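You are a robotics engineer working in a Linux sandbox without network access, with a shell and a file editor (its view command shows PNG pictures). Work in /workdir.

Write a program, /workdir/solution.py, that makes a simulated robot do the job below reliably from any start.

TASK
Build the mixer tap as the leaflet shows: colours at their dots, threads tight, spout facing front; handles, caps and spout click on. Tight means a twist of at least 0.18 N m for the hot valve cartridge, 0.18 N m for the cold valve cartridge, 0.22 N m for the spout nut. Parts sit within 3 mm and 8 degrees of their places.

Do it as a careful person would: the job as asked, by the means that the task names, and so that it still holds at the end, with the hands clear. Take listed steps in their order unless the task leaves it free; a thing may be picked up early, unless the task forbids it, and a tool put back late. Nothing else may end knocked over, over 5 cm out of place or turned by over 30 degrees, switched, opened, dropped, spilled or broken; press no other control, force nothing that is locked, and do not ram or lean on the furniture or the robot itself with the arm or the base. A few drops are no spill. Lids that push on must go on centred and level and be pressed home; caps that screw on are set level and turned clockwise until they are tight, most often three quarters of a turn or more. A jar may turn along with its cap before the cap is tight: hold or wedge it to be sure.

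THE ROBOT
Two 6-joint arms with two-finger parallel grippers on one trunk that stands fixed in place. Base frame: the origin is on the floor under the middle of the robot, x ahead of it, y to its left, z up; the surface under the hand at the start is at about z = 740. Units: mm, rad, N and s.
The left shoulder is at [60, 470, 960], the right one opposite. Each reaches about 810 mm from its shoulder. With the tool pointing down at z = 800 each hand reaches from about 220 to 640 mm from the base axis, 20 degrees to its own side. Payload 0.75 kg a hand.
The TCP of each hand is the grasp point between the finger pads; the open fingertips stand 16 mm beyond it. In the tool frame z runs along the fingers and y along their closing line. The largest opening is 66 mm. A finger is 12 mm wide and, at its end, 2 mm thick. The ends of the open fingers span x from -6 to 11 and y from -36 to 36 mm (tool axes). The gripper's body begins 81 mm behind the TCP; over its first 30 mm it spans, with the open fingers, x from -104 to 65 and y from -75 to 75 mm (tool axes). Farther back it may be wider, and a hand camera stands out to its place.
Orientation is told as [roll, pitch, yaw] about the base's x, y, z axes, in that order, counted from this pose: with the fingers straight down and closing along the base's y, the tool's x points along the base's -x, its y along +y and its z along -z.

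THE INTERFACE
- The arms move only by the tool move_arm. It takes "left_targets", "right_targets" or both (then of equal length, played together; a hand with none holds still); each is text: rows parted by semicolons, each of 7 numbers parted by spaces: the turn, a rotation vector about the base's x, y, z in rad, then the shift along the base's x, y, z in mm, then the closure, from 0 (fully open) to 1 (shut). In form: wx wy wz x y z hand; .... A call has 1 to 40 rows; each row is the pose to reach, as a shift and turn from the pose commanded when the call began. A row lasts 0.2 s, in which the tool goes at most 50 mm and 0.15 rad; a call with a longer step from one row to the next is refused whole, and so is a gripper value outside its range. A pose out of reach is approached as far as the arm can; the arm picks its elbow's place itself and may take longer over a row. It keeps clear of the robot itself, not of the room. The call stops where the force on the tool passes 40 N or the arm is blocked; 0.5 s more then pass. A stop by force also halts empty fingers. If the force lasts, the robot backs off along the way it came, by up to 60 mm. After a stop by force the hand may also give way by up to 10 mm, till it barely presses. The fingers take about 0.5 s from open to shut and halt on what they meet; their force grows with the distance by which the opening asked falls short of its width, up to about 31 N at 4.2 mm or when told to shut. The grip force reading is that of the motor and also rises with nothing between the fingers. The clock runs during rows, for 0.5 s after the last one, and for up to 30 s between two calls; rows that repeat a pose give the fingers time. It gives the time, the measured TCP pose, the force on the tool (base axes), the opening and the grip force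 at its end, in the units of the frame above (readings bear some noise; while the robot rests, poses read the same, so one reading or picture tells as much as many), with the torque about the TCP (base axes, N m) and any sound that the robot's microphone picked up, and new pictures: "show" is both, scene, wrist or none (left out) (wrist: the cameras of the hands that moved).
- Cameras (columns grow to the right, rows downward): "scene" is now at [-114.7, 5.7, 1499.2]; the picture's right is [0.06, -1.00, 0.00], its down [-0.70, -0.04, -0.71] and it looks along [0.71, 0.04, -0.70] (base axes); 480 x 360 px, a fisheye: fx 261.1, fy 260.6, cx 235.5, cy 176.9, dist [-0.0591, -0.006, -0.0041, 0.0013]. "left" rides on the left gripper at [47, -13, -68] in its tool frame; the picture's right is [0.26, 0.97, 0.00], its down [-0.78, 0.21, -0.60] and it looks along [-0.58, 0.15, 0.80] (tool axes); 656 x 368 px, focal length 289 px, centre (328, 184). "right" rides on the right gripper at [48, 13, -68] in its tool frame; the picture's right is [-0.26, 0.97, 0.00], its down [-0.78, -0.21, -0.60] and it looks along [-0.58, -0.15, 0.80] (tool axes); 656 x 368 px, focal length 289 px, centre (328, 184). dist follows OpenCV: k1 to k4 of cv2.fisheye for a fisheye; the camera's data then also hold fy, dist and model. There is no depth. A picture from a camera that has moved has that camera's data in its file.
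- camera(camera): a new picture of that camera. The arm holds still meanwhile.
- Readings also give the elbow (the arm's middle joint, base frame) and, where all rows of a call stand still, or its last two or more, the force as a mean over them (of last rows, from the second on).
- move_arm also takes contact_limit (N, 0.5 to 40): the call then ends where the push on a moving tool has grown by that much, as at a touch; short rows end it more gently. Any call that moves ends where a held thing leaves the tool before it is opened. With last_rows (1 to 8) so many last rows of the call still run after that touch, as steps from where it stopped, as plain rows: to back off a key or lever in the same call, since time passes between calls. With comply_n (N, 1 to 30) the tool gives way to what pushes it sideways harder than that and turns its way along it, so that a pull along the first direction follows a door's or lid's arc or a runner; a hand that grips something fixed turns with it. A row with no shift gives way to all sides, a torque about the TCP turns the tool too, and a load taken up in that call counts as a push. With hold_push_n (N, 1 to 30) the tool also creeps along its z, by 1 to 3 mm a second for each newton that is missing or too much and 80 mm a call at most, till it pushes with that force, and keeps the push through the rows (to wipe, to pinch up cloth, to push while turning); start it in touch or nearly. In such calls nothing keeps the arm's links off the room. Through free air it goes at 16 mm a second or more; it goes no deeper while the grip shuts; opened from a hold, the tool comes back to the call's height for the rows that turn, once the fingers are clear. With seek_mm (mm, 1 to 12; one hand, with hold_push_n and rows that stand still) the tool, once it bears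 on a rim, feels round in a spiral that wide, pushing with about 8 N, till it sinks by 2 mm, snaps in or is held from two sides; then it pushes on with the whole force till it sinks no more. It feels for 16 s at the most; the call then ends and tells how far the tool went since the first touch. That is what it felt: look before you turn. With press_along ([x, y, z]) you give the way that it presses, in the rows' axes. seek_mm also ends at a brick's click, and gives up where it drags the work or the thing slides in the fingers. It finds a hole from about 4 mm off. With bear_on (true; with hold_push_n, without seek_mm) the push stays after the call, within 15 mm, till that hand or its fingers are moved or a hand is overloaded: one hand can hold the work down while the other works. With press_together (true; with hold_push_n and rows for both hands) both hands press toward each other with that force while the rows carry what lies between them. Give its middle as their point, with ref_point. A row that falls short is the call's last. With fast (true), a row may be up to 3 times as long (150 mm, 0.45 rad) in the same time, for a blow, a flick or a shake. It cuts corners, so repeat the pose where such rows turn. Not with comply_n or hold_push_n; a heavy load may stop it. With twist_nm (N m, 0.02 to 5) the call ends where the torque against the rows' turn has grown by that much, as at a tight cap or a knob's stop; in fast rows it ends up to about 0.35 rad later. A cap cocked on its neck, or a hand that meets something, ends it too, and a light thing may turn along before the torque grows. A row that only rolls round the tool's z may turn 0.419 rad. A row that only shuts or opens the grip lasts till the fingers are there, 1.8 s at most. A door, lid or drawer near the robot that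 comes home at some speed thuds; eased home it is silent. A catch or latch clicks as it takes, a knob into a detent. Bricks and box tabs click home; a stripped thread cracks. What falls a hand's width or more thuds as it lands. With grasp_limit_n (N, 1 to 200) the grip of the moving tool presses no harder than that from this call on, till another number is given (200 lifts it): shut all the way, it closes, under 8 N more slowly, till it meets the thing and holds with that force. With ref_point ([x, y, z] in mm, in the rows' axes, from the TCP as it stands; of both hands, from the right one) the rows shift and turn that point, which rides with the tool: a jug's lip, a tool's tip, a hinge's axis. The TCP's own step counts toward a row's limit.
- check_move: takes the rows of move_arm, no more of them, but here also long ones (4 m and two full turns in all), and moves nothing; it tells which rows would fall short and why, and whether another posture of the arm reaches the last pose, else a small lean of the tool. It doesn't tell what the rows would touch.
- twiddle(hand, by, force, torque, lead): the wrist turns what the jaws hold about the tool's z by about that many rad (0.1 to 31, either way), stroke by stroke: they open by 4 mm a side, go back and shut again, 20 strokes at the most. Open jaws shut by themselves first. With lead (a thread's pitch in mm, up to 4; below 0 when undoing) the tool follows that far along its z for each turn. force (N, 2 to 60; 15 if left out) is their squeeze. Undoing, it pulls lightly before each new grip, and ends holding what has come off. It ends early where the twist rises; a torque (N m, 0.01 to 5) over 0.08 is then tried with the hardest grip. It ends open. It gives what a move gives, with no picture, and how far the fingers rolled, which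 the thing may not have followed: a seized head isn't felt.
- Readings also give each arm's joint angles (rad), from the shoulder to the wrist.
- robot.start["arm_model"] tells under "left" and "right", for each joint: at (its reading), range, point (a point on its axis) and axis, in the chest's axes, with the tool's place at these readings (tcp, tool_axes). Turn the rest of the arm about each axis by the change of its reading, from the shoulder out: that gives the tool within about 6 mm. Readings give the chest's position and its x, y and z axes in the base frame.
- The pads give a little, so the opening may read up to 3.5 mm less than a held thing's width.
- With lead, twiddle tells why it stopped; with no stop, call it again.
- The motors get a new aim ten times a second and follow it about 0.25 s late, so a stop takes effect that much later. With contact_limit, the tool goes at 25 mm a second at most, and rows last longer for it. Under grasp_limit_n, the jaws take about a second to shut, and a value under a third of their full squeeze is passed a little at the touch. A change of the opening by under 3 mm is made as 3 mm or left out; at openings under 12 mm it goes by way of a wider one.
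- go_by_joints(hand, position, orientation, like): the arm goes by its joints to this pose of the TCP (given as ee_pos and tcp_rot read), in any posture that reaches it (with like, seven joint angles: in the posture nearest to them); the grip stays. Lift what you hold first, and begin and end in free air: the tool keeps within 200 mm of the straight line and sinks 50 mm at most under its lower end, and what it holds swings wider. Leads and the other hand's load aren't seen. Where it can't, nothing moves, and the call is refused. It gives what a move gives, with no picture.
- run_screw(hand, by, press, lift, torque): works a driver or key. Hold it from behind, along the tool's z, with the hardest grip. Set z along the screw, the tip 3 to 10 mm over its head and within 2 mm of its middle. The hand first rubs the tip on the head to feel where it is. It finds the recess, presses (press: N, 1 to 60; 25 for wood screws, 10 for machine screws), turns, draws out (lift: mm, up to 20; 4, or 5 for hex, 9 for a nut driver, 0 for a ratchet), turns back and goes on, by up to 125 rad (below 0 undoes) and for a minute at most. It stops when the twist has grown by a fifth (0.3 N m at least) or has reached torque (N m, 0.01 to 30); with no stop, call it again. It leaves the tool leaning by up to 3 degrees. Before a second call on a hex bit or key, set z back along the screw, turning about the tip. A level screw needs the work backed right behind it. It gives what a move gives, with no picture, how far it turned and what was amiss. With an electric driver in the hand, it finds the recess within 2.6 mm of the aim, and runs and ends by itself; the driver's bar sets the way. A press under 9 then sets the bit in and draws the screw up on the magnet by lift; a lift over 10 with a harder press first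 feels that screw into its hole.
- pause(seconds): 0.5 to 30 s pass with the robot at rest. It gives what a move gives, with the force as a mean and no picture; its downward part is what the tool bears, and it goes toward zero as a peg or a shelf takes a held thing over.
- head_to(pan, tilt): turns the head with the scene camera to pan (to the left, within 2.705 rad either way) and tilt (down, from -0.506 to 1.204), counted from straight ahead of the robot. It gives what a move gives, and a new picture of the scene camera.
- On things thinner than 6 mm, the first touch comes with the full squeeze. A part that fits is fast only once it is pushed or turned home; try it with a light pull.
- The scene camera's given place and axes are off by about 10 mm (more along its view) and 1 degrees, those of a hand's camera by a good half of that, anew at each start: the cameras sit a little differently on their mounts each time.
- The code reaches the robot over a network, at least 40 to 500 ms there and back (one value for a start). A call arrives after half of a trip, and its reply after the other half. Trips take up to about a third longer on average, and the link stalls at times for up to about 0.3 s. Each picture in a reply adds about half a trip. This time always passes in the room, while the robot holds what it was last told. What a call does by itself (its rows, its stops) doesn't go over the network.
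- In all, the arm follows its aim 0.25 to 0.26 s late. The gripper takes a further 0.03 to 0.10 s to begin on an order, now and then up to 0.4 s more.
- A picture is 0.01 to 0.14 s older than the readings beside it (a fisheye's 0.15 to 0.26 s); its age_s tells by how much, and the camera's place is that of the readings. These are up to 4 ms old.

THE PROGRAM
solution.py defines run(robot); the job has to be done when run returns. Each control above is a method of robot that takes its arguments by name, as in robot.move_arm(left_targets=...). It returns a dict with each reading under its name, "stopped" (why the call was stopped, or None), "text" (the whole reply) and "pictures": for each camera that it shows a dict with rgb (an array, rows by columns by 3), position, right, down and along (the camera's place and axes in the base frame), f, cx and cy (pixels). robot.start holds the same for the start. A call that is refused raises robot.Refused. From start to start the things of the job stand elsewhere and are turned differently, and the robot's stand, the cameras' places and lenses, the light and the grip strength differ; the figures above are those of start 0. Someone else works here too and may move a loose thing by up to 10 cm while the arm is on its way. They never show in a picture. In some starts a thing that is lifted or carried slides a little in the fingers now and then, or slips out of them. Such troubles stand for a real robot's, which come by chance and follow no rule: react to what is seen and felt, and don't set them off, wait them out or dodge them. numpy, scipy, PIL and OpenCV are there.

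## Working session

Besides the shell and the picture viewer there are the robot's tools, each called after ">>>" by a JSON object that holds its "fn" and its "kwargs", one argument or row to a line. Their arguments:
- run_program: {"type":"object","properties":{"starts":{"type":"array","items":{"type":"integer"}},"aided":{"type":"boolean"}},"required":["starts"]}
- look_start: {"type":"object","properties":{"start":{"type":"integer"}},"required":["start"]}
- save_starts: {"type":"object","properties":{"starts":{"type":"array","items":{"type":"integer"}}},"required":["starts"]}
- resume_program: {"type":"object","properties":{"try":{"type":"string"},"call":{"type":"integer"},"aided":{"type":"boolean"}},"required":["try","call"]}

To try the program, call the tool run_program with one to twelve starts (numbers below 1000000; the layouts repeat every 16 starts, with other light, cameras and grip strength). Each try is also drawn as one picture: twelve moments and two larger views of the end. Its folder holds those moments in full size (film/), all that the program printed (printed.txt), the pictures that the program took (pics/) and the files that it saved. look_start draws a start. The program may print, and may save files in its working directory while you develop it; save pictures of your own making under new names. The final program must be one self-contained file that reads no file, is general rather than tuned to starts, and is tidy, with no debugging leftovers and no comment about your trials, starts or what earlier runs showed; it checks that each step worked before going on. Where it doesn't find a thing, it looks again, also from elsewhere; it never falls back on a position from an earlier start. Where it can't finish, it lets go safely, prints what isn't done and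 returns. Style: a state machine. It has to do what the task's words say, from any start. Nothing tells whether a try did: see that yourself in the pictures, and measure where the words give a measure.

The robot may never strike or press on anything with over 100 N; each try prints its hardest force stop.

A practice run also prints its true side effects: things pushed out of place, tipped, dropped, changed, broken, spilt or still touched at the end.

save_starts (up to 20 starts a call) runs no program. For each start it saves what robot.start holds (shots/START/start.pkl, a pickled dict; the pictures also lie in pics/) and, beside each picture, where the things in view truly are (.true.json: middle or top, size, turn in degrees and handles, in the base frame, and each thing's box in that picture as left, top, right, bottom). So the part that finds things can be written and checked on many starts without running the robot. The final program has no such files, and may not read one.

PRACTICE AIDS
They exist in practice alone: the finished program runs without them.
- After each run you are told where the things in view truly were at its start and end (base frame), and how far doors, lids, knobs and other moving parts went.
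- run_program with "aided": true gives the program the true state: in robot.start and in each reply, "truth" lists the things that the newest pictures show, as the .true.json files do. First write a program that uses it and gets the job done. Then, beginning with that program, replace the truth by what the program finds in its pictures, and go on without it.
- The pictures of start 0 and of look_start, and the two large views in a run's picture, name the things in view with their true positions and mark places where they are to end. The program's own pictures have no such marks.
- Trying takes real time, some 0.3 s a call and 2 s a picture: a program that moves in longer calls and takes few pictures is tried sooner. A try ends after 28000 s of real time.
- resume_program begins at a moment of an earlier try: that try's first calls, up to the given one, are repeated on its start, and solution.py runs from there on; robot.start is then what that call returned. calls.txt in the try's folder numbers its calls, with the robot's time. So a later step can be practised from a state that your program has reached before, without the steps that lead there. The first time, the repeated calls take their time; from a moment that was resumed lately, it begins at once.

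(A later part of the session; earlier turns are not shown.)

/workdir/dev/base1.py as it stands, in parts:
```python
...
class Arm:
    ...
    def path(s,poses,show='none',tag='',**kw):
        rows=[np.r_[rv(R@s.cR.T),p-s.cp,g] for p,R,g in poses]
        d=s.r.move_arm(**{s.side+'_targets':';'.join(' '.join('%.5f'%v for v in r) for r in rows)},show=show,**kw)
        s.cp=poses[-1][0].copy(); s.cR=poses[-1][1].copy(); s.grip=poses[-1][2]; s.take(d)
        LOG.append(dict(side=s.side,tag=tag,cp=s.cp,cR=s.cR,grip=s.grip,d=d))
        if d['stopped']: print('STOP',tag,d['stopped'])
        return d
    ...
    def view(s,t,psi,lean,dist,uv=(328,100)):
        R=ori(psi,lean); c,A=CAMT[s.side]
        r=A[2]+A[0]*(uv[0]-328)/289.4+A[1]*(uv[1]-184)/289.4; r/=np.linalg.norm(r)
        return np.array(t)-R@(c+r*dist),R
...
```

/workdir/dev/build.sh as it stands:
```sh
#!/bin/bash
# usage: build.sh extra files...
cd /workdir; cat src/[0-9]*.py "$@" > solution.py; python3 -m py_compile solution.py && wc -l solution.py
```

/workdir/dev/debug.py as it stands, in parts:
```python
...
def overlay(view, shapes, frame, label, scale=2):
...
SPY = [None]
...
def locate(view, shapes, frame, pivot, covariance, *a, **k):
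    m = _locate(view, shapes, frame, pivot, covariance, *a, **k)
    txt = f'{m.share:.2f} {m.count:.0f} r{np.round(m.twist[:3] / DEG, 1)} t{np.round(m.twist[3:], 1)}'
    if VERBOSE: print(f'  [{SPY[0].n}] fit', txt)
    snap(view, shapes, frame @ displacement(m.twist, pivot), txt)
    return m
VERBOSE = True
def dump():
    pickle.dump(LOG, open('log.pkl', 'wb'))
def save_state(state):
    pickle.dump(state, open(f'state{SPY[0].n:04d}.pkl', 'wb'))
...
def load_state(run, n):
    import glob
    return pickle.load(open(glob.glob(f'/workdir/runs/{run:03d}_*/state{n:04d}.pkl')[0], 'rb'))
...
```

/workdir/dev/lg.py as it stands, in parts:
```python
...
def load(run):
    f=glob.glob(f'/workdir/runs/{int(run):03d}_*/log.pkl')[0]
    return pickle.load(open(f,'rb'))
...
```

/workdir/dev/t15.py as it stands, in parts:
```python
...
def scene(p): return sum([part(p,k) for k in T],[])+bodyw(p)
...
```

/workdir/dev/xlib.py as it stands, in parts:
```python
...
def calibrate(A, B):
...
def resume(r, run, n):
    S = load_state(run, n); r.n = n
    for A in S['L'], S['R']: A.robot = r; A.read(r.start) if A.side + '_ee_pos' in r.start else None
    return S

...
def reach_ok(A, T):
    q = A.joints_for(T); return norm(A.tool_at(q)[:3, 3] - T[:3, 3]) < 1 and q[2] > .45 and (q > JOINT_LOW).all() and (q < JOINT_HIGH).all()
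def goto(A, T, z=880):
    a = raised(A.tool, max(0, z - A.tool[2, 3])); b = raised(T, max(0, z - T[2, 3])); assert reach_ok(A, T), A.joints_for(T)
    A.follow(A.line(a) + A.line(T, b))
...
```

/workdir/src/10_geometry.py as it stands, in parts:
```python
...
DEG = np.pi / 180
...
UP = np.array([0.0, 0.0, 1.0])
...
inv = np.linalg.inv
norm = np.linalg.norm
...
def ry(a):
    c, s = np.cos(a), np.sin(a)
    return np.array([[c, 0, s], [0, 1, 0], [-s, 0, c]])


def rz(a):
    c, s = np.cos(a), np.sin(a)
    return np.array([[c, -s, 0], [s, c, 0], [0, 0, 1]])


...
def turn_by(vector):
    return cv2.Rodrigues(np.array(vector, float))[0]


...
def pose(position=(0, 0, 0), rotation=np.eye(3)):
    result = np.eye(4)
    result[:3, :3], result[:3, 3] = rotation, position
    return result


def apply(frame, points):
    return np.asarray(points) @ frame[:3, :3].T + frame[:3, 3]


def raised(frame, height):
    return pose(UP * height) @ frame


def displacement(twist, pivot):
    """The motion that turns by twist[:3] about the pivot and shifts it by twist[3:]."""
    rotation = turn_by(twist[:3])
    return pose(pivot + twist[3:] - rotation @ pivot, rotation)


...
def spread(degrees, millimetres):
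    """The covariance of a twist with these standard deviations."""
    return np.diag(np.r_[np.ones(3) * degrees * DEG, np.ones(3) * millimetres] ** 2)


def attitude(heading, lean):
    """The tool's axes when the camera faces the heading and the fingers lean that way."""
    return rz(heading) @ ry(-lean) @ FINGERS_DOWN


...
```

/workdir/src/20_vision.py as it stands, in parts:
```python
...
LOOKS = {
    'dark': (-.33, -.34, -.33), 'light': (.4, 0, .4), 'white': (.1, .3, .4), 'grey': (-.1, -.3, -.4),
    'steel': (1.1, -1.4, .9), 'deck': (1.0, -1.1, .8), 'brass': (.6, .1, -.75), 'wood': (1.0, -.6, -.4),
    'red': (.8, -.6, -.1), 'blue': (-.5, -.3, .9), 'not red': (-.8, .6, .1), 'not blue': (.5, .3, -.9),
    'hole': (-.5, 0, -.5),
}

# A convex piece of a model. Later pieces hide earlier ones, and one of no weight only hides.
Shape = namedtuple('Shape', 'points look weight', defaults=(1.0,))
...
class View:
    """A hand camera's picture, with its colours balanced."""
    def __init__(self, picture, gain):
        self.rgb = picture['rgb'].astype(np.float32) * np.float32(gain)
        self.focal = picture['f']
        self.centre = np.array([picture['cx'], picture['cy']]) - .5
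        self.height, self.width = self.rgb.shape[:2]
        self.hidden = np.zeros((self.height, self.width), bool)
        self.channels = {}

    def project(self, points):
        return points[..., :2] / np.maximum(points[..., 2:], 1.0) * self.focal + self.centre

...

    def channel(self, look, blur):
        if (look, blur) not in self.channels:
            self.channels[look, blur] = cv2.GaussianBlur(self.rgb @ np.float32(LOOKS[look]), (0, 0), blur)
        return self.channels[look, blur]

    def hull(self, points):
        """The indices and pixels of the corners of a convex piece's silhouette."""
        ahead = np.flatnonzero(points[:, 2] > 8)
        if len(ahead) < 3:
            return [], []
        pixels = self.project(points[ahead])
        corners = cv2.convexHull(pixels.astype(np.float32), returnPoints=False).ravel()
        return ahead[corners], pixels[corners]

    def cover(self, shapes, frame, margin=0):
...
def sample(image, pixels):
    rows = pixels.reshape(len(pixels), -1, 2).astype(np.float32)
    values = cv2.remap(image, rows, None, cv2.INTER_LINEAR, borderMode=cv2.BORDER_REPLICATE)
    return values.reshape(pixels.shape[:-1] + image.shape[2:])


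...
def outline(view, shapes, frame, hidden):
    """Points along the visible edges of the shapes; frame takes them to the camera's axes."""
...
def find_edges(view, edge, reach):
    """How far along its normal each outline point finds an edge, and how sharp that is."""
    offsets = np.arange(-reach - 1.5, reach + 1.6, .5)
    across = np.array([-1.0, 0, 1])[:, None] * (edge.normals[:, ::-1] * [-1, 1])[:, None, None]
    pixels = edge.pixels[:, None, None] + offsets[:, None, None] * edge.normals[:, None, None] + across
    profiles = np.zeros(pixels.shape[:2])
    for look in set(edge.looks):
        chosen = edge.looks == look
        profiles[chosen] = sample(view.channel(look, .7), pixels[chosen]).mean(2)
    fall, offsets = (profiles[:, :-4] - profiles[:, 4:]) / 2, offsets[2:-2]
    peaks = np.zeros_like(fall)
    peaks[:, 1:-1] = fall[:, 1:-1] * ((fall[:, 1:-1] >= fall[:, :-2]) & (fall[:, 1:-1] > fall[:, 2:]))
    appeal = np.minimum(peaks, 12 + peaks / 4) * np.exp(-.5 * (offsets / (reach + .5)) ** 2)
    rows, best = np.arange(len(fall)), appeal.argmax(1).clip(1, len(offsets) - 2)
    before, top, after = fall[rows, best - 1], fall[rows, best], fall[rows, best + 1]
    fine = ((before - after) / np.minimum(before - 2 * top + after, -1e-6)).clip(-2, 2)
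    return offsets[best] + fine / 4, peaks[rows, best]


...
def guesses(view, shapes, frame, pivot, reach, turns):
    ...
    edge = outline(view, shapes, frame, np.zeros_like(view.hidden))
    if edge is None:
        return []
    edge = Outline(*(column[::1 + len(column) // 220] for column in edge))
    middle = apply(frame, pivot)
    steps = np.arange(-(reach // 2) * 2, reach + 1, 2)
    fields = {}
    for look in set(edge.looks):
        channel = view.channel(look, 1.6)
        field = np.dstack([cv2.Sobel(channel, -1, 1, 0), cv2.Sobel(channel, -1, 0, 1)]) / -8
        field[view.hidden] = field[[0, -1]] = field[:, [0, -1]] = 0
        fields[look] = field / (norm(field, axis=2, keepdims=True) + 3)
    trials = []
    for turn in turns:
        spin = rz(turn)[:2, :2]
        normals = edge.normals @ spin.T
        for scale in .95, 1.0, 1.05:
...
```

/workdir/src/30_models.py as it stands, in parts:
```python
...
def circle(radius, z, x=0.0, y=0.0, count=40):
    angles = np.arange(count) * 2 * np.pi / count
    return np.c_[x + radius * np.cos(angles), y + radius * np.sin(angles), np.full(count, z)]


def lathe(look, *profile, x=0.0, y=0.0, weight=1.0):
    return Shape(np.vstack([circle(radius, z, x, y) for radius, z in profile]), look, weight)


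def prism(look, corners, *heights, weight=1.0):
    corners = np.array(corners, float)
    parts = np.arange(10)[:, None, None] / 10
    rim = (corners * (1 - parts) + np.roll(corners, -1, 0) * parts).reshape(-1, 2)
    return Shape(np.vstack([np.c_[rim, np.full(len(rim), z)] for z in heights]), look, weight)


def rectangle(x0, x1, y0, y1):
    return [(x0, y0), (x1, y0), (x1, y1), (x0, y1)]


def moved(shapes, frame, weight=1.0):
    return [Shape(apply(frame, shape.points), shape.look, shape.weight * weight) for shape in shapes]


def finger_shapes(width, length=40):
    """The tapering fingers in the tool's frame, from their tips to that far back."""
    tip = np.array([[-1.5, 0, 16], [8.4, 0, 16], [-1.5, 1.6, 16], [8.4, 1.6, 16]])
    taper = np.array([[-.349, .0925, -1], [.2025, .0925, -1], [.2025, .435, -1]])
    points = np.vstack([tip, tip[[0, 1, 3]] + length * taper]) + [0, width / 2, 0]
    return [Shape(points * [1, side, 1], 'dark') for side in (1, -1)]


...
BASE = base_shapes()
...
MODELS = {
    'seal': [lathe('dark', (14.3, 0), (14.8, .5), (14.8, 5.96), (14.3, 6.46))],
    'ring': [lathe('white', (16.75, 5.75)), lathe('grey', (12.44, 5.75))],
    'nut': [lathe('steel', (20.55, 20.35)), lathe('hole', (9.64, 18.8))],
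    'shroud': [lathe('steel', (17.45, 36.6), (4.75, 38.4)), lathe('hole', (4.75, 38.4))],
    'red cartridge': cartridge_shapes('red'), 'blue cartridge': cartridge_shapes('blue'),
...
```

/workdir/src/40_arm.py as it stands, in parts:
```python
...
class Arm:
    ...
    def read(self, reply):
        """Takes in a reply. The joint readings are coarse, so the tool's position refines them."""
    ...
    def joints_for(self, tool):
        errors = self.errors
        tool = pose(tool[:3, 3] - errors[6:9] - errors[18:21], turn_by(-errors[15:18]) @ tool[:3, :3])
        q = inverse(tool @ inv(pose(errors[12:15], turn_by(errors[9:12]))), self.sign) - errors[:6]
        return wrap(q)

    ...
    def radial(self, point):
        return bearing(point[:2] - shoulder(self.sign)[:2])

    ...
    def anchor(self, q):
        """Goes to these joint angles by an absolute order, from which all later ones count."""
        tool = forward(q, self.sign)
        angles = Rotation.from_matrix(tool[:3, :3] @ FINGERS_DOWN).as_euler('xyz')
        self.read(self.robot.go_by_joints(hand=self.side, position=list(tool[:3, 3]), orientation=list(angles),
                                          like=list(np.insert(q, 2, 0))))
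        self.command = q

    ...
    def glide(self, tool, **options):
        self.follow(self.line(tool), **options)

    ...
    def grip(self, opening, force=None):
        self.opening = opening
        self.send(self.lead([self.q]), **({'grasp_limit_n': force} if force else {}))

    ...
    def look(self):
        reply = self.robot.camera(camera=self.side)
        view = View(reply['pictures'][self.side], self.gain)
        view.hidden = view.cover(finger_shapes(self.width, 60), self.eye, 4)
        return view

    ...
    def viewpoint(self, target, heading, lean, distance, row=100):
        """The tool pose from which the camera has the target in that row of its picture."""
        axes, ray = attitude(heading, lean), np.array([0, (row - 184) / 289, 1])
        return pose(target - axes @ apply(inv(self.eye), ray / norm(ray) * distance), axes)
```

>>> {"fn": "resume_program", "kwargs": {
  "try": "024_start4",
  "call": 496,
  "aided": true
}}

```text
start 4: the program ran to its end; ended at 815 s after 58 calls; force stops 0; side effects: none; picture: runs/025_start4/film.png
truly, at the start (base frame, mm): valve seal middle [309.0, 134.0, 743.0], turned 67.0 degrees; chrome shroud middle [427.0, 458.0, 759.0], turned 64.0 degrees; valve seal middle [604.0, 140.0, 743.0], turned -167.0 degrees; chrome shroud middle [441.0, -91.0, 759.0], turned 30.0 degrees; nylon gland ring middle [432.0, 334.0, 743.0], turned -37.0 degrees; spout nut middle [353.0, 205.0, 750.0], turned -152.0 degrees; swan neck spout middle [539.0, -160.0, 835.0], turned -90.0 degrees; hot valve cartridge middle [406.0, 89.0, 753.0], turned 13.0 degrees; cold valve cartridge middle [610.0, 436.0, 753.0], turned 131.0 degrees; hot cross handle middle [316.0, 438.0, 755.0],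 turned 5.0 degrees; cold cross handle middle [574.0, -44.0, 755.0], turned 0.0 degrees; hot index cap middle [373.0, 299.0, 746.0], turned -135.0 degrees; cold index cap middle [369.0, 101.0, 746.0], turned 8.0 degrees
truly, at the end (base frame, mm): chrome shroud middle [491.0, 226.0, 801.0], turned 37.0 degrees; valve seal middle [492.0, 73.0, 792.0], turned -177.0 degrees; chrome shroud middle [441.0, -91.0, 759.0], turned 30.0 degrees; spout nut middle [490.0, 150.0, 798.0], turned -30.0 degrees; swan neck spout middle [539.0, -160.0, 835.0], turned -90.0 degrees; hot cross handle middle [490.0, 226.0, 841.0], turned -26.0 degrees; cold cross handle middle [574.0, -44.0, 755.0], turned 0.0 degrees; cold index cap middle [369.0, 101.0, 746.0], turned 8.0 degrees; leaflet middle [759.0, 165.0, 873.0], turned -88.0 degrees
[505] 0.20 811.4 -4 0.06 43.2 | [506] 0.40 811.5 -5 0.02 43.2 | [507] 0.59 811.4 -6 0.01 43.2
[508] 0.79 811.4 -7 0.04 43.2 | [509] 0.98 811.4 -8 0.04 43.2 | [510] 1.18 811.6 -6 0.08 43.2
[511] 1.38 811.3 -4 0.03 43.2 | [512] 1.57 811.2 -6 0.05 43.2 | [513] 1.77 811.1 -4 0.09 43.2
[514] 1.97 811.0 -4 0.07 43.2 | [515] 2.16 811.0 -9 0.1 43.2 | [516] 2.36 811.0 -2 0.04 43.2
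[517] 2.55 811.0 -12 0.07 43.2 | [518] 2.72 810.9 -31 0.4 43.2 | [519] 2.91 810.8 -12 0.17 42.7
[520] 3.07 810.7 -40 0.54 42.0 | [521] 3.23 810.8 -44 0.58 42.5 | [522] 3.42 810.6 -14 0.19 42.7
[523] 3.59 810.8 -28 0.31 41.8 | [524] 3.79 810.7 0 -0.02 38.6 | [([490.0, 150.0, 798.0], -29.0, 0)] [([489.0, 150.0, 801.0], -121.0, 0)]
[534] 0.16 810.2 -40 0.51 43.0 | [535] 0.34 810.1 -21 0.22 43.0 | [536] 0.51 810.5 -37 0.5 42.0
[537] 0.67 810.3 -37 0.46 42.5 | [538] 0.85 810.7 -21 0.26 41.0 | [539] 1.02 810.3 -28 0.4 40.1
[540] 1.20 810.2 -24 0.37 37.0 | [541] 1.40 810.1 0 -0.02 32.6 | [542] 1.60 809.0 0 0.04 0.0
  [543] STOP stopped in row 1 (left hand): the held thing left the tool; the commanded pose is now the measured one
[543] 1.60 809.1 0 0.01 0.0 | [544] 1.81 819.2 7 0.03 0.0 | [545] 2.01 828.9 6 0.02 0.0
[546] 2.23 832.4 7 0.02 0.0 | [547] 2.45 841.6 15 -0.04 0.0 | [548] 2.67 854.5 18 0.03 0.0
[549] 2.89 867.9 16 0.01 0.0 | [550] 3.09 880.4 9 0.03 0.0 | [551] 3.29 893.1 6 0.01 0.0
[552] 3.47 907.2 -8 0.03 0.0 | [553] 3.62 917.7 -31 0.02 0.0 | [([490.0, 150.0, 798.0], -30.0, 0)] []
real 77 cpu 1 calls 554
```

```bash
cd /workdir && ls runs/025*/state*; df -h . | tail -1; du -sh runs; python3 - <<'E'
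import json,glob
for s in range(16):
  for f in glob.glob(f'/workdir/shots/{s}/pics/*.true.json'):
    for o in json.load(open(f))['things']:
        if 'leaf' in o['name']: print(s,o)
print([(o['yaw']) for s in range(16) for o in json.load(open(f'/workdir/shots/{s}/pics/000_scene.true.json'))['things'] if 'handle' in o['name']])
E
cat > dev/e4.py <<'E'
def shot(A, T, tag):
    if not reach_ok(A, T): print('unreachable', tag, A.joints_for(T)); return
    goto(A, T, 960); v = A.look(); VIEWS.append((tag, A.side, v.rgb.clip(0, 255).astype(np.uint8), A.camera, A.eye, A.width, SPY[0].truth))
VIEWS = []
def main(r):
    global VERBOSE; VERBOSE = False
    S = resume(r, 25, 533); L, R, B = S['L'], S['R'], S['B']
    L.grip(66); L.glide(raised(L.tool, 120))
    for c, tag, views in (([545, 430, 760], 'block', ((0, 0, 220), (-50, 20, 200), (60, 20, 200))), ([690, 165, 770], 'leaflet', ((-10, 25, 330), (-60, 30, 300)))):
        for dh, lean, dist in views: shot(L, L.viewpoint(np.array(c), L.radial(np.array(c)) + dh * DEG, lean * DEG, dist, 120), tag)
    goto(L, pose([280, 400, 950], attitude(0, 0)), 960)
    R.anchor(R.joints_for(pose([280, -400, 950], attitude(0, 0)))); calibrate(R, B)
    c = np.array([574, -44, 760.])
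    for dh, lean, dist in (0, 15, 130), (20, 30, 130), (-20, 35, 130), (0, 45, 150): shot(R, R.viewpoint(c, R.radial(c) + dh * DEG, lean * DEG, dist, 120), 'handle')
    c = np.array([555, -160, 830.])
    for h, lean, dist in (30, 10, 260), (90, 30, 240), (70, 50, 230), (0, 45, 250), (-50, 35, 250), (110, 55, 220): shot(R, R.viewpoint(c, h * DEG, lean * DEG, dist, 130), 'spout')
    pickle.dump(VIEWS, open('views.pkl', 'wb')); save_state(S)
E
dev/build.sh dev/debug.py dev/xlib.py dev/e4.py
```

```text
runs/025_start4/state0504.pkl
runs/025_start4/state0533.pkl
runs/025_start4/state0554.pkl
/dev/vda        252G  1.8G   80G   3% /
346M	runs
8 {'name': 'leaflet', 'centre': [729.0, 127.0, 873.0], 'size': [420.0, 193.0, 265.0], 'yaw': -89.0, 'tilt': 0, 'foot_top_z': [740.0, 1005.0], 'box': [35, 3, 175, 125]}
8 {'name': 'leaflet', 'centre': [729.0, 127.0, 873.0], 'size': [420.0, 193.0, 265.0], 'yaw': -89.0, 'tilt': 0, 'foot_top_z': [740.0, 1005.0], 'box': [356, 148, 656, 368]}
8 {'name': 'leaflet', 'centre': [729.0, 127.0, 873.0], 'size': [420.0, 193.0, 265.0], 'yaw': -89.0, 'tilt': 0, 'foot_top_z': [740.0, 1005.0], 'box': [0, 188, 316, 368]}
[-165.0, 126.0, 9.0, 38.0, -49.0, -32.0, -142.0, -20.0, 5.0, 0.0, 45.0, -151.0, 137.0, 136.0, 84.0, 180.0, 90.0, 47.0, 150.0, 55.0, -56.0, 117.0, 75.0, 58.0, 72.0, -60.0, -8.0, 118.0, -152.0, -36.0, 134.0, 75.0]
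829 solution.py
```

>>> {"fn": "resume_program", "kwargs": {
  "try": "025_start4",
  "call": 533,
  "aided": true
}}

```text
start 4: the program ran to its end; ended at 869 s after 38 calls; force stops 0; side effects: none; picture: runs/026_start4/film.png
truly, at the start (base frame, mm): valve seal middle [309.0, 134.0, 743.0], turned 67.0 degrees; chrome shroud middle [427.0, 458.0, 759.0], turned 64.0 degrees; valve seal middle [604.0, 140.0, 743.0], turned -167.0 degrees; chrome shroud middle [441.0, -91.0, 759.0], turned 30.0 degrees; nylon gland ring middle [432.0, 334.0, 743.0], turned -37.0 degrees; spout nut middle [353.0, 205.0, 750.0], turned -152.0 degrees; swan neck spout middle [539.0, -160.0, 835.0], turned -90.0 degrees; hot valve cartridge middle [406.0, 89.0, 753.0], turned 13.0 degrees; cold valve cartridge middle [610.0, 436.0, 753.0], turned 131.0 degrees; hot cross handle middle [316.0, 438.0, 755.0], turned 5.0 degrees; cold cross handle middle [574.0, -44.0, 755.0], turned 0.0 degrees; hot index cap middle [373.0, 299.0, 746.0], turned -135.0 degrees; cold index cap middle [369.0, 101.0, 746.0], turned 8.0 degrees
truly, at the end (base frame, mm): chrome shroud middle [491.0, 226.0, 801.0], turned 37.0 degrees; valve seal middle [492.0, 73.0, 792.0], turned -177.0 degrees; chrome shroud middle [441.0, -91.0, 759.0], turned 30.0 degrees; spout nut middle [490.0, 150.0, 798.0], turned -29.0 degrees; swan neck spout middle [539.0, -161.0, 835.0], turned -89.0 degrees; cold valve cartridge middle [610.0, 436.0, 753.0], turned 131.0 degrees; hot cross handle middle [490.0, 226.0, 841.0], turned -26.0 degrees; cold cross handle middle [574.0, -44.0, 755.0], turned 0.0 degrees; hot index cap middle [490.0, 226.0, 856.0], turned -177.0 degrees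; cold index cap middle [369.0, 101.0, 746.0], turned 8.0 degrees
unreachable leaflet [ 0.04  1.15  0.2   0.57  1.69 -1.27]
fingers False [ 48.52  13.37 -67.5 ]
[ 0.98  0.04  0.5  -2.74  1.44  0.34] [10.28  7.06 -3.75]
unreachable handle [ 0.69  0.7   1.61 -0.26  0.03  0.31]
unreachable spout [ 0.97  1.16  0.19 -0.57  1.9   1.67]
real 50 cpu 2 calls 571
```

```bash
cd /workdir && python3 dev/sh.py 26 -c 3 -s .33 && cp pics/m.png pics/a.png; python3 - <<'E'
import pickle,cv2,numpy as np
V=pickle.load(open('/workdir/runs/026_start4/views.pkl','rb'))
ims=[(255*(v[2][::-1,::-1,::-1]/255)**.8).astype(np.uint8) for v in V if v[0] in('spout','leaflet')]
print([v[0] for v in V])
while len(ims)%2: ims.append(ims[0]*0)
cv2.imwrite('/workdir/pics/m.png',np.vstack([np.hstack(ims[i:i+2]) for i in range(0,len(ims),2)]))
E
```

```text
4 (486, 1299, 3)
['block', 'block', 'block', 'leaflet', 'handle', 'handle', 'handle', 'spout', 'spout', 'spout', 'spout', 'spout']
```

View /workdir/pics/a.png

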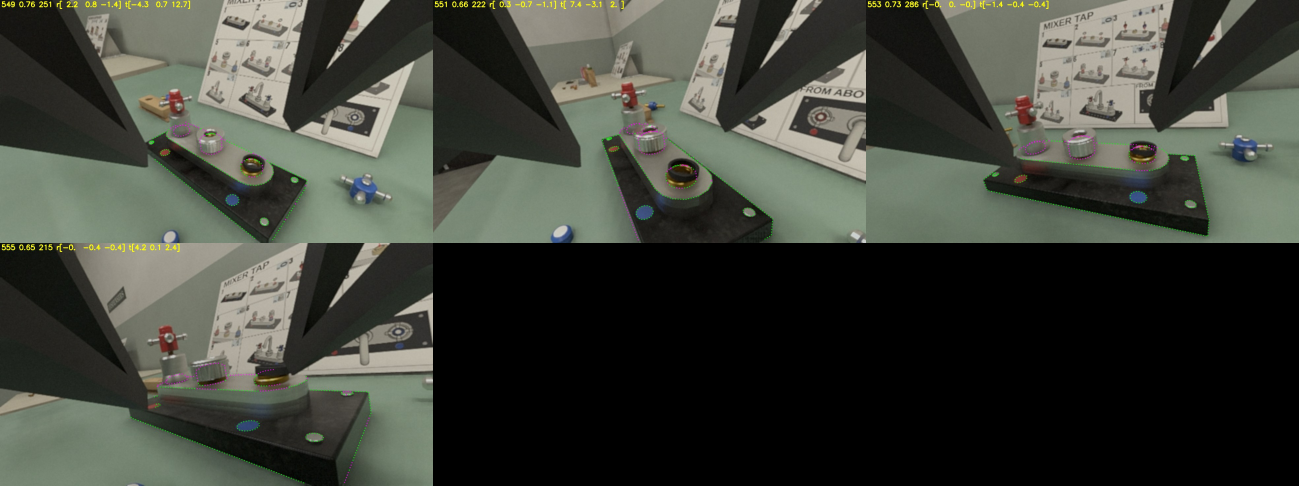

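View /workdir/pics/m.png

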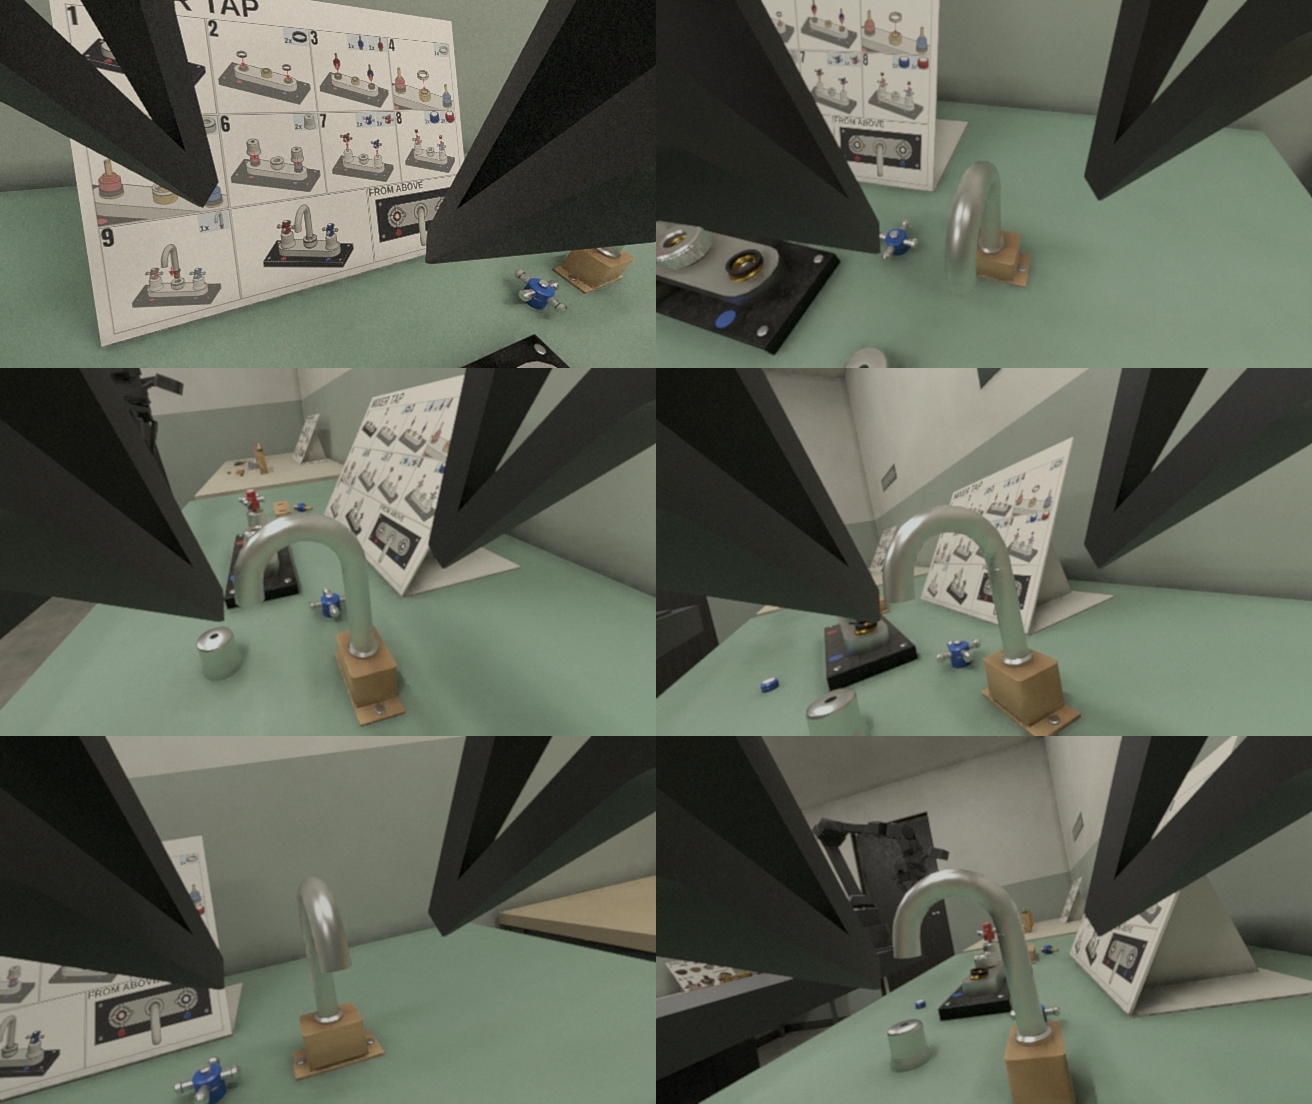

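```bash
cd /workdir && python3 - <<'E'
import re
s=open('src/20_vision.py').read()
old=s[s.index("    profiles = np.zeros(pixels.shape[:2])"):s.index("    peaks = np.zeros_like(fall)")]
new='''    profiles = sample(view.smooth, pixels).mean(2)
    change, offsets = (profiles[:, :-4] - profiles[:, 4:]) / 2, offsets[2:-2]
    fall = np.einsum('nok,nk->no', change, np.array([LOOKS[look] for look in edge.looks]))
    either = np.isin(edge.looks, EITHER_WAY)
    fall[either] = np.hypot(change[either].mean(2), change[either] @ TINT)
'''
s=s.replace(old,new)
s=s.replace("""    'hole': (-.5, 0, -.5),
}
""","""    'hole': (-.5, 0, -.5), 'chrome': (1.1, -1.4, .9), 'bore': (-.5, 0, -.5),
}
EITHER_WAY = ('chrome', 'bore')
TINT = np.array([.8, -1.4, .6])
""")
s=s.replace("""        self.channels = {}
""","""        self.smooth = cv2.GaussianBlur(self.rgb, (0, 0), .7)
""")
s=s.replace(s[s.index("    def channel(self"):s.index("    def hull(self")],"")
s=s.replace("channel = view.channel(look, 1.6)","channel = cv2.GaussianBlur(view.rgb @ np.float32(LOOKS[look]), (0, 0), 1.6)")
open('src/20_vision.py','w').write(s)
E
cat > dev/core.py <<'E'
import glob,pickle,sys,os,json
exec(''.join(open(f).read() for f in sorted(glob.glob('/workdir/src/[0-9]*.py'))))
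exec(open('/workdir/dev/debug.py').read()); locate=_locate
from scipy.spatial import cKDTree
def sheet(ims,cols=3,s=1.,out='/workdir/pics/m.png'):
    ims=[cv2.resize(np.ascontiguousarray(i),None,fx=s,fy=s,interpolation=cv2.INTER_AREA if s<1 else cv2.INTER_CUBIC) for i in ims]
    h=max(i.shape[0] for i in ims);w=max(i.shape[1] for i in ims);W=np.zeros((h*((len(ims)+cols-1)//cols),w*cols,3),np.uint8)
    for k,i in enumerate(ims): W[k//cols*h:k//cols*h+i.shape[0],k%cols*w:k%cols*w+i.shape[1]]=i if i.ndim==3 else i[...,None]
    cv2.imwrite(out,W[...,::-1])
def crop(view,shapes,cam,centre,half,scale=3,label=''):
    im=overlay(view,shapes,cam,'',scale); p=view.project(apply(cam,centre)); x,y=((np.array([view.width,view.height])-p)*scale).astype(int); H=half*scale
    im=np.pad(im,((H,H),(H,H),(0,0))); x=np.clip(x,0,im.shape[1]-2*H); y=np.clip(y,0,im.shape[0]-2*H); im=np.ascontiguousarray(im[y:y+2*H,x:x+2*H]); cv2.putText(im,label,(3,14),0,.5,(255,255,0),1); return im
def bundle(par,free,views,cams,scene,reaches,cam_sd=(.15,.7),sd={},pivot=None):
    """views: list of View; cams: list of frames; scene(par,i)->shapes"""
    par=dict(par);p0=dict(par);n=len(free);tw=np.zeros((len(views),6));piv=np.array(pivot,float)
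    for reach in reaches:
        N=n+6*len(views);Hs=np.zeros((N,N));g=np.zeros(N);stats=[]
        for i,v in enumerate(views):
            cam=cams[i]@displacement(tw[i],piv);S=scene(par,i);e=outline(v,S,cam,v.hidden)
            if e is None: continue
            off,sh=find_edges(v,e,reach);P=np.vstack([s.points for s in S]);idx=cKDTree(P).query(e.points)[1]
            seen=apply(cam,e.points);pull=(np.c_[e.normals,-(e.normals*seen[:,:2]).sum(1)/seen[:,2]]*v.focal/seen[:,2:])@cam[:3,:3]
            J=np.zeros((len(off),N))
            for k,f in enumerate(free): J[:,k]=((np.vstack([s.points for s in scene({**par,f:par[f]+.01},i)])-P)[idx]*pull).sum(1)/.01
            J[:,n+6*i:n+6*i+6]=np.c_[np.cross(e.points-piv,pull),pull]
            w=e.weights*np.clip((sh-2)/5,0,1)/(1+(off/(.4*reach))**2)**2/.64;Hs+=J.T*w@J;g+=J.T@(w*off);stats.append(np.average((abs(off)<1.2)&(sh>3),weights=e.weights))
        pr=np.r_[[1/sd.get(f,3)**2 for f in free],np.tile(np.r_[[1/(cam_sd[0]*DEG)**2]*3,[1/cam_sd[1]**2]*3],len(views))]
        x=np.r_[[(par[f]-p0[f])*(f in sd) for f in free],tw.ravel()];st=np.linalg.solve(Hs+np.diag(pr),g-pr*x)
        for k,f in enumerate(free): par[f]+=st[k]
        tw+=st[n:].reshape(-1,6)
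    C=np.sqrt(np.diag(inv(Hs+np.diag(pr))));print(' '.join(f'{f}={par[f]:.2f}({C[k]:.2f})' for k,f in enumerate(free)));print('share',np.array(stats));
    return par,[c@displacement(t,piv) for c,t in zip(cams,tw)]
def mkview(rgb,eye=None,width=66):
    v=View(dict(rgb=rgb,f=FOCAL[0],cx=328,cy=184),np.ones(3))
    if eye is not None: v.hidden=v.cover(finger_shapes(width,60),eye,4)
    return v
FOCAL=[289.]
E
cd dev; python3 - <<'E'
from core import *
L=pickle.load(open('../runs/026_start4/log.pkl','rb'))
print({c:(p['f'],p['cx'],p['cy']) for e in L for c,p in (e['d'].get('pictures') or {}).items()})
V=pickle.load(open('../runs/026_start4/views.pkl','rb'))
ims=[]
for t,s,rgb,cam,eye,w,tr in V:
    if t=='handle': ims.append(crop(mkview(rgb),moved(MODELS['blue handle'],pose([574,-44,740])),cam,[574,-44,755],70,3))
e=[e for e in L if e['name']=='camera' and e['kw']['camera']=='right']
ims.append(cv2.resize(e[0]['d']['pictures']['right']['rgb'][::-1,::-1],(420,236)))
for k in 2,4: ims.append(cv2.resize(e[k]['d']['pictures']['right']['rgb'][::-1,::-1][110:250,130:270] if k==4 else e[k]['d']['pictures']['right']['rgb'][::-1,::-1][80:220,230:370],None,fx=3,fy=3,interpolation=cv2.INTER_CUBIC))
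sheet(ims,3)
E
```

```text
{'left': (289.4, 328.0, 184.0), 'right': (289.4, 328.0, 184.0)}
```

View /workdir/pics/m.png

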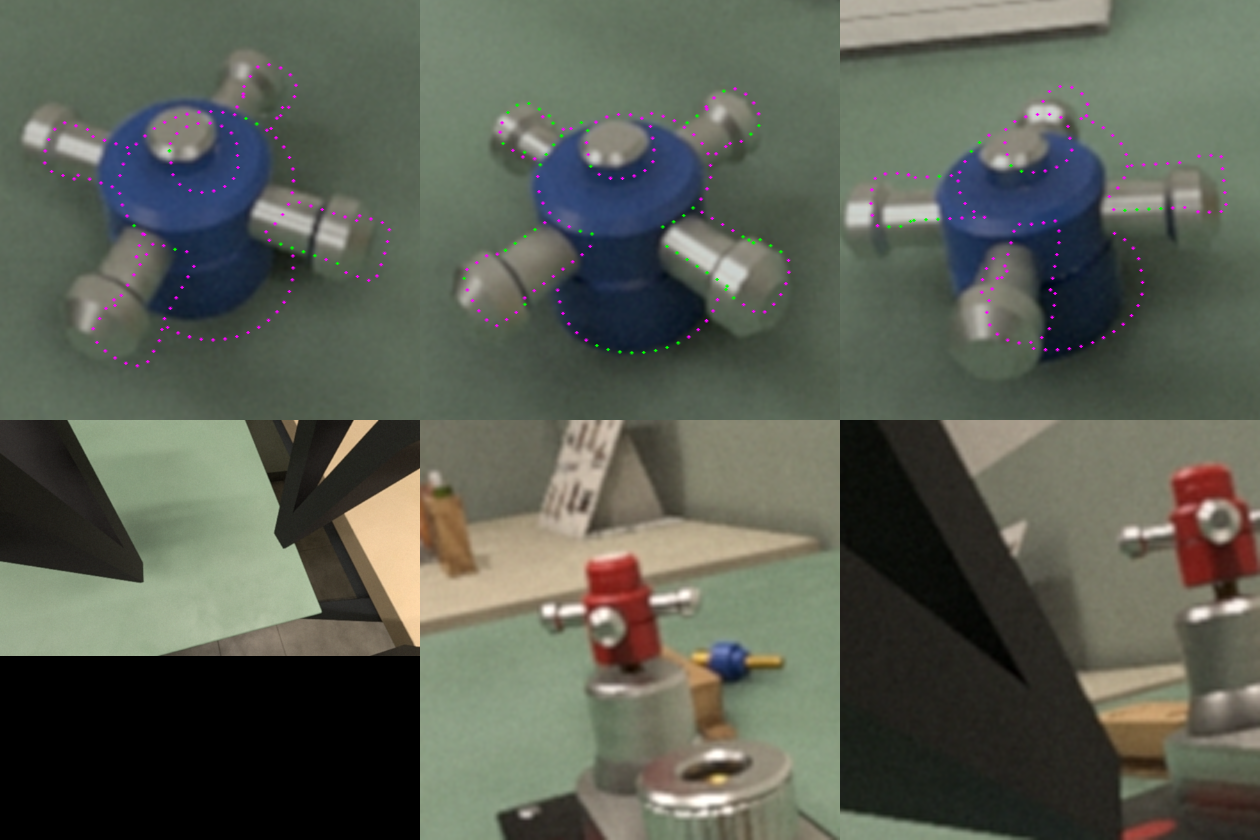

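```bash
cd /workdir/dev && cat > t20.py <<'E'
from core import *
FOCAL[0]=289.4
V=pickle.load(open('../runs/026_start4/views.pkl','rb'))
S=load_state(26,571) if 0 else None
def rod(look,r0,x0,r1,x1,z,w):
    return Shape(np.vstack([circle(r0,x0,count=16),circle(r1,x1,count=16)])[:,[2,0,1]]+z*UP,look,w)
def handle(p,c):
    sp=[]
    for k in range(4):
        for s in rod('chrome',p['sr'],13,p['sr'],p['k0'],p['sz'],.3),Shape(np.vstack([circle(p['kr'],p['k0'],count=16),circle(p['kr'],p['k1'],count=16),circle(p['kr2'],28,count=16)])[:,[2,0,1]]+p['sz']*UP,'chrome',.3):
            sp.append(Shape(s.points@rz(k*np.pi/2).T,s.look,s.weight))
    return sp, [lathe(c,(p['r0'],0),(p['r1'],p['z1']),(p['r2'],p['z2'])),lathe('not '+c,(p['pr'],p['pz']),(p['pr']-.8,29))]
B=pose([490,150,740])
views=[mkview(v[2],v[4]) for v in V]; cams=[v[3] for v in V]
H=[i for i,v in enumerate(V) if v[0]=='handle']
def scene(p,i):
    T=pose([p['x'],p['y'],740],rz(p['a']/30)); sp,hub=handle(p,'blue'); e=inv(cams[H[i]]@T)[:3,3]
    far=[s for s in sp if s.points.mean(0)[:2]@e[:2]<.25*norm(e[:2])*norm(s.points.mean(0)[:2])]; near=[s for s in sp if not any(s is f for f in far)]
    return moved(far[::-1]+hub+near,T)
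par=dict(x=574,y=-44,a=0,sr=3.5,k0=22,k1=26,kr=4.7,kr2=3,sz=17,r0=12.3,r1=12.5,z1=23,r2=11,z2=24.5,pr=4.7,pz=28)
for k,i in enumerate(H):
    c=np.array([574,-44,755.]);m=locate(views[i],scene(par,k),cams[i],c,spread(.3,4),20);cams[i]=cams[i]@displacement(m.twist,c);print(m.twist,m.share)
par,cc=bundle(par,[k for k in par if k not in 'xy'],[views[i] for i in H],[cams[i] for i in H],scene,(5,4,4,3,3,2,2,2),(.7,3),{},[574,-44,755])
sheet([crop(views[i],scene(par,k),cc[k],[574,-44,755],70,3) for k,i in enumerate(H)],3)
E
python3 t20.py
```

```text
[-0.   -0.    0.    1.67  4.34 -0.21] 0.7169811320754718
[ 0.   -0.   -0.    0.09  1.92 -2.56] 0.608910891089109
[-0.    0.   -0.   -2.55  3.01 -1.34] 0.4697508896797154
a=-0.20(0.25) sr=4.11(0.10) k0=22.23(0.31) k1=26.15(0.33) kr=5.71(0.13) kr2=3.52(0.61) sz=16.81(0.28) r0=12.40(0.29) r1=12.62(0.15) z1=22.29(0.37) r2=10.73(0.69) z2=24.57(0.72) pr=4.95(0.11) pz=27.53(0.33)
share [0.89 0.84 0.6 ]
```

View /workdir/pics/m.png

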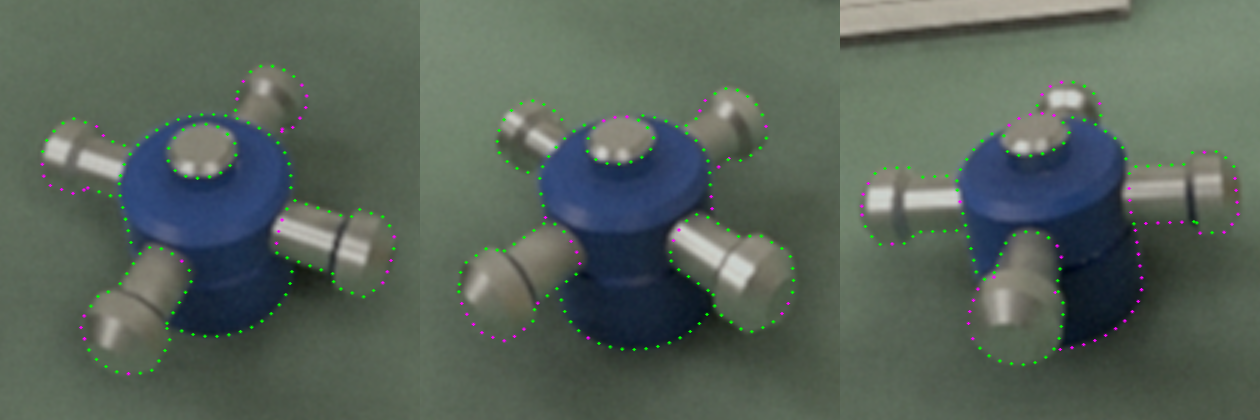

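```bash
cd /workdir/dev && cat > t21.py <<'E'
from core import *
FOCAL[0]=289.4
V=pickle.load(open('../runs/026_start4/views.pkl','rb'))
views=[mkview(v[2],v[4]) for v in V]; cams=[v[3] for v in V]
H=[i for i,v in enumerate(V) if v[0]=='spout']
def spout(p):
    R,r,zc=p['R'],p['r'],p['zc']
    rings=[circle(r,p['fz'],count=20)]+[circle(r,0,R,count=20)@ry(-a).T+[-R,0,zc] for a in np.linspace(0,np.pi,11)]+[circle(r,p['oz'],-2*R,count=20)]
    return [lathe('light',(p['fr'],p['fz']-2.5),(p['fr'],p['fz']-1),(p['fr']-1,p['fz']))]+[Shape(np.vstack(pair),'chrome',.5) for pair in zip(rings,rings[1:])]
def stand(p):
    return [prism('wood',rectangle(-p['bx'],p['bx'],-p['by'],p['by']),0,p['bz']),prism('wood',rectangle(-p['sx'],p['sx'],-p['sy'],p['sy']),p['bz'],p['sz'])]
B=pose([490,150,740])
def scene(p,i):
    return moved(BASE,B,.5)+moved(stand(p),pose([p['X'],p['Y'],740],rz(p['A']/30)))+moved(spout(p),pose([p['x'],p['y'],753],turn_by([p['a']/100,p['b']/100,p['c']/50])))
par=dict(X=580,Y=-160,A=0,x=580,y=-160,a=0,b=-3.5,c=0,R=40.7,r=10,zc=113,oz=92,fz=30,fr=13.5,bx=17,by=36,bz=3,sx=17,sy=24,sz=40)
if os.path.exists('sp.pkl') and len(sys.argv)<2: par=pickle.load(open('sp.pkl','rb'))
par,cc=bundle(par,list(par),[views[i] for i in H],[cams[i] for i in H],scene,(14,12,10,8,6,5,4,4,3,3,2,2,2),(.3,2),{},[574,-160,800])
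pickle.dump(par,open('sp.pkl','wb'))
sheet([crop(views[i],scene(par,k),cc[k],[555,-160,825],125,2) for k,i in enumerate(H)],3,.85)
E
python3 t21.py 1
```

```text
X=581.16(0.48) Y=-158.28(0.52) A=0.06(0.11) x=581.39(0.51) y=-158.96(0.57) a=0.51(0.33) b=-1.78(0.26) c=1.46(0.19) R=40.81(0.17) r=10.09(0.06) zc=109.51(0.43) oz=85.68(0.67) fz=29.71(0.36) fr=12.91(0.24) bx=20.10(0.13) by=42.61(0.22) bz=-2.63(0.37) sx=19.92(0.12) sy=27.69(0.22) sz=37.14(0.30)
share [0.9  0.84 0.82 0.86 0.8 ]
```

View /workdir/pics/m.png

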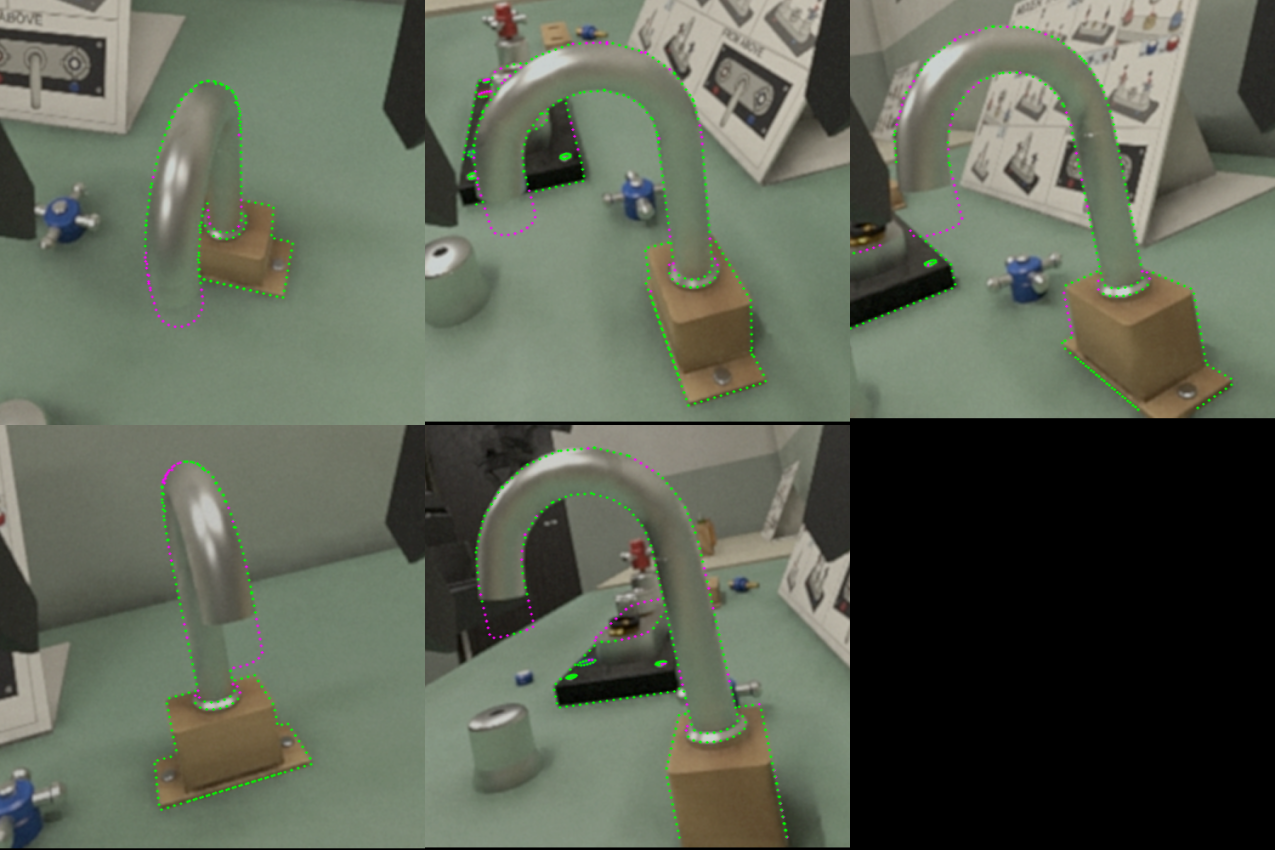

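```bash
cd /workdir/dev && cat > t22.py <<'E'
from core import *
FOCAL[0]=289.4
V=pickle.load(open('../runs/026_start4/views.pkl','rb'))
views=[mkview(v[2],v[4]) for v in V]; cams=[v[3] for v in V]
H=[i for i,v in enumerate(V) if v[0]=='block']
def stand(p):
    return [prism('wood',rectangle(-p['bx'],p['bx'],-p['by'],p['by']),0,p['bz']),prism('wood',rectangle(-p['sx'],p['sx'],-p['sy'],p['sy']),p['bz'],p['sz'])]+[lathe('hole',(p['hr'],p['sz']),y=y*p['hy']) for y in(-1,1)]
B=pose([490,150,740])
def scene(p,i):
    return moved(stand(p),pose([p['X'],p['Y'],740],rz(p['A']/30)))
par=dict(X=560,Y=430,A=0,bx=22,by=85,bz=2,sx=22,sy=70,sz=30,hr=11,hy=38)
c=np.array([560,430,760.]);m=locate(views[0],scene(par,0),cams[0],c,spread([.01,.01,3],[20,20,.1]),50);print(m.twist);par['X']+=m.twist[3];par['Y']+=m.twist[4]
par,cc=bundle(par,list(par),[views[i] for i in H],[cams[i] for i in H],scene,(20,16,14,12,10,8,6,5,4,4,3,3,2,2,2),(.1,.7),{},[574,430,760])
def leaf(p,i): return moved([Shape(prism('light',rectangle(0,p['h'],-210,210),0).points@ry(-p['t']/100).T,'light')],pose([p['x'],p['y'],740],rz(p['a']/100)))
p2,c2=bundle(dict(x=663,y=162,a=3.5,t=120,h=283),list('xyat'),[views[3]],[cams[3]],leaf,(30,20,14,10,6,4,3,2),(.05,.5),{},[660,165,760])
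sheet([crop(views[i],scene(par,k),cc[k],[par['X'],par['Y'],760],150,2) for k,i in enumerate(H)]+[overlay(views[3],leaf(p2,0),c2[0],'',1)],2,.85)
E
python3 t22.py 1
```

```text
[ -0.    -0.    -0.    -9.43 -19.04  -0.  ]
X=549.14(0.45) Y=420.12(0.42) A=0.02(0.04) bx=20.39(0.13) by=75.89(0.22) bz=1.39(0.28) sx=20.95(0.10) sy=63.67(0.33) sz=26.41(0.34) hr=9.64(0.06) hy=35.06(0.12)
share [0.98 0.94 0.93]
x=664.95(0.63) y=160.82(0.54) a=3.85(0.15) t=117.80(0.45)
share [0.63]
```

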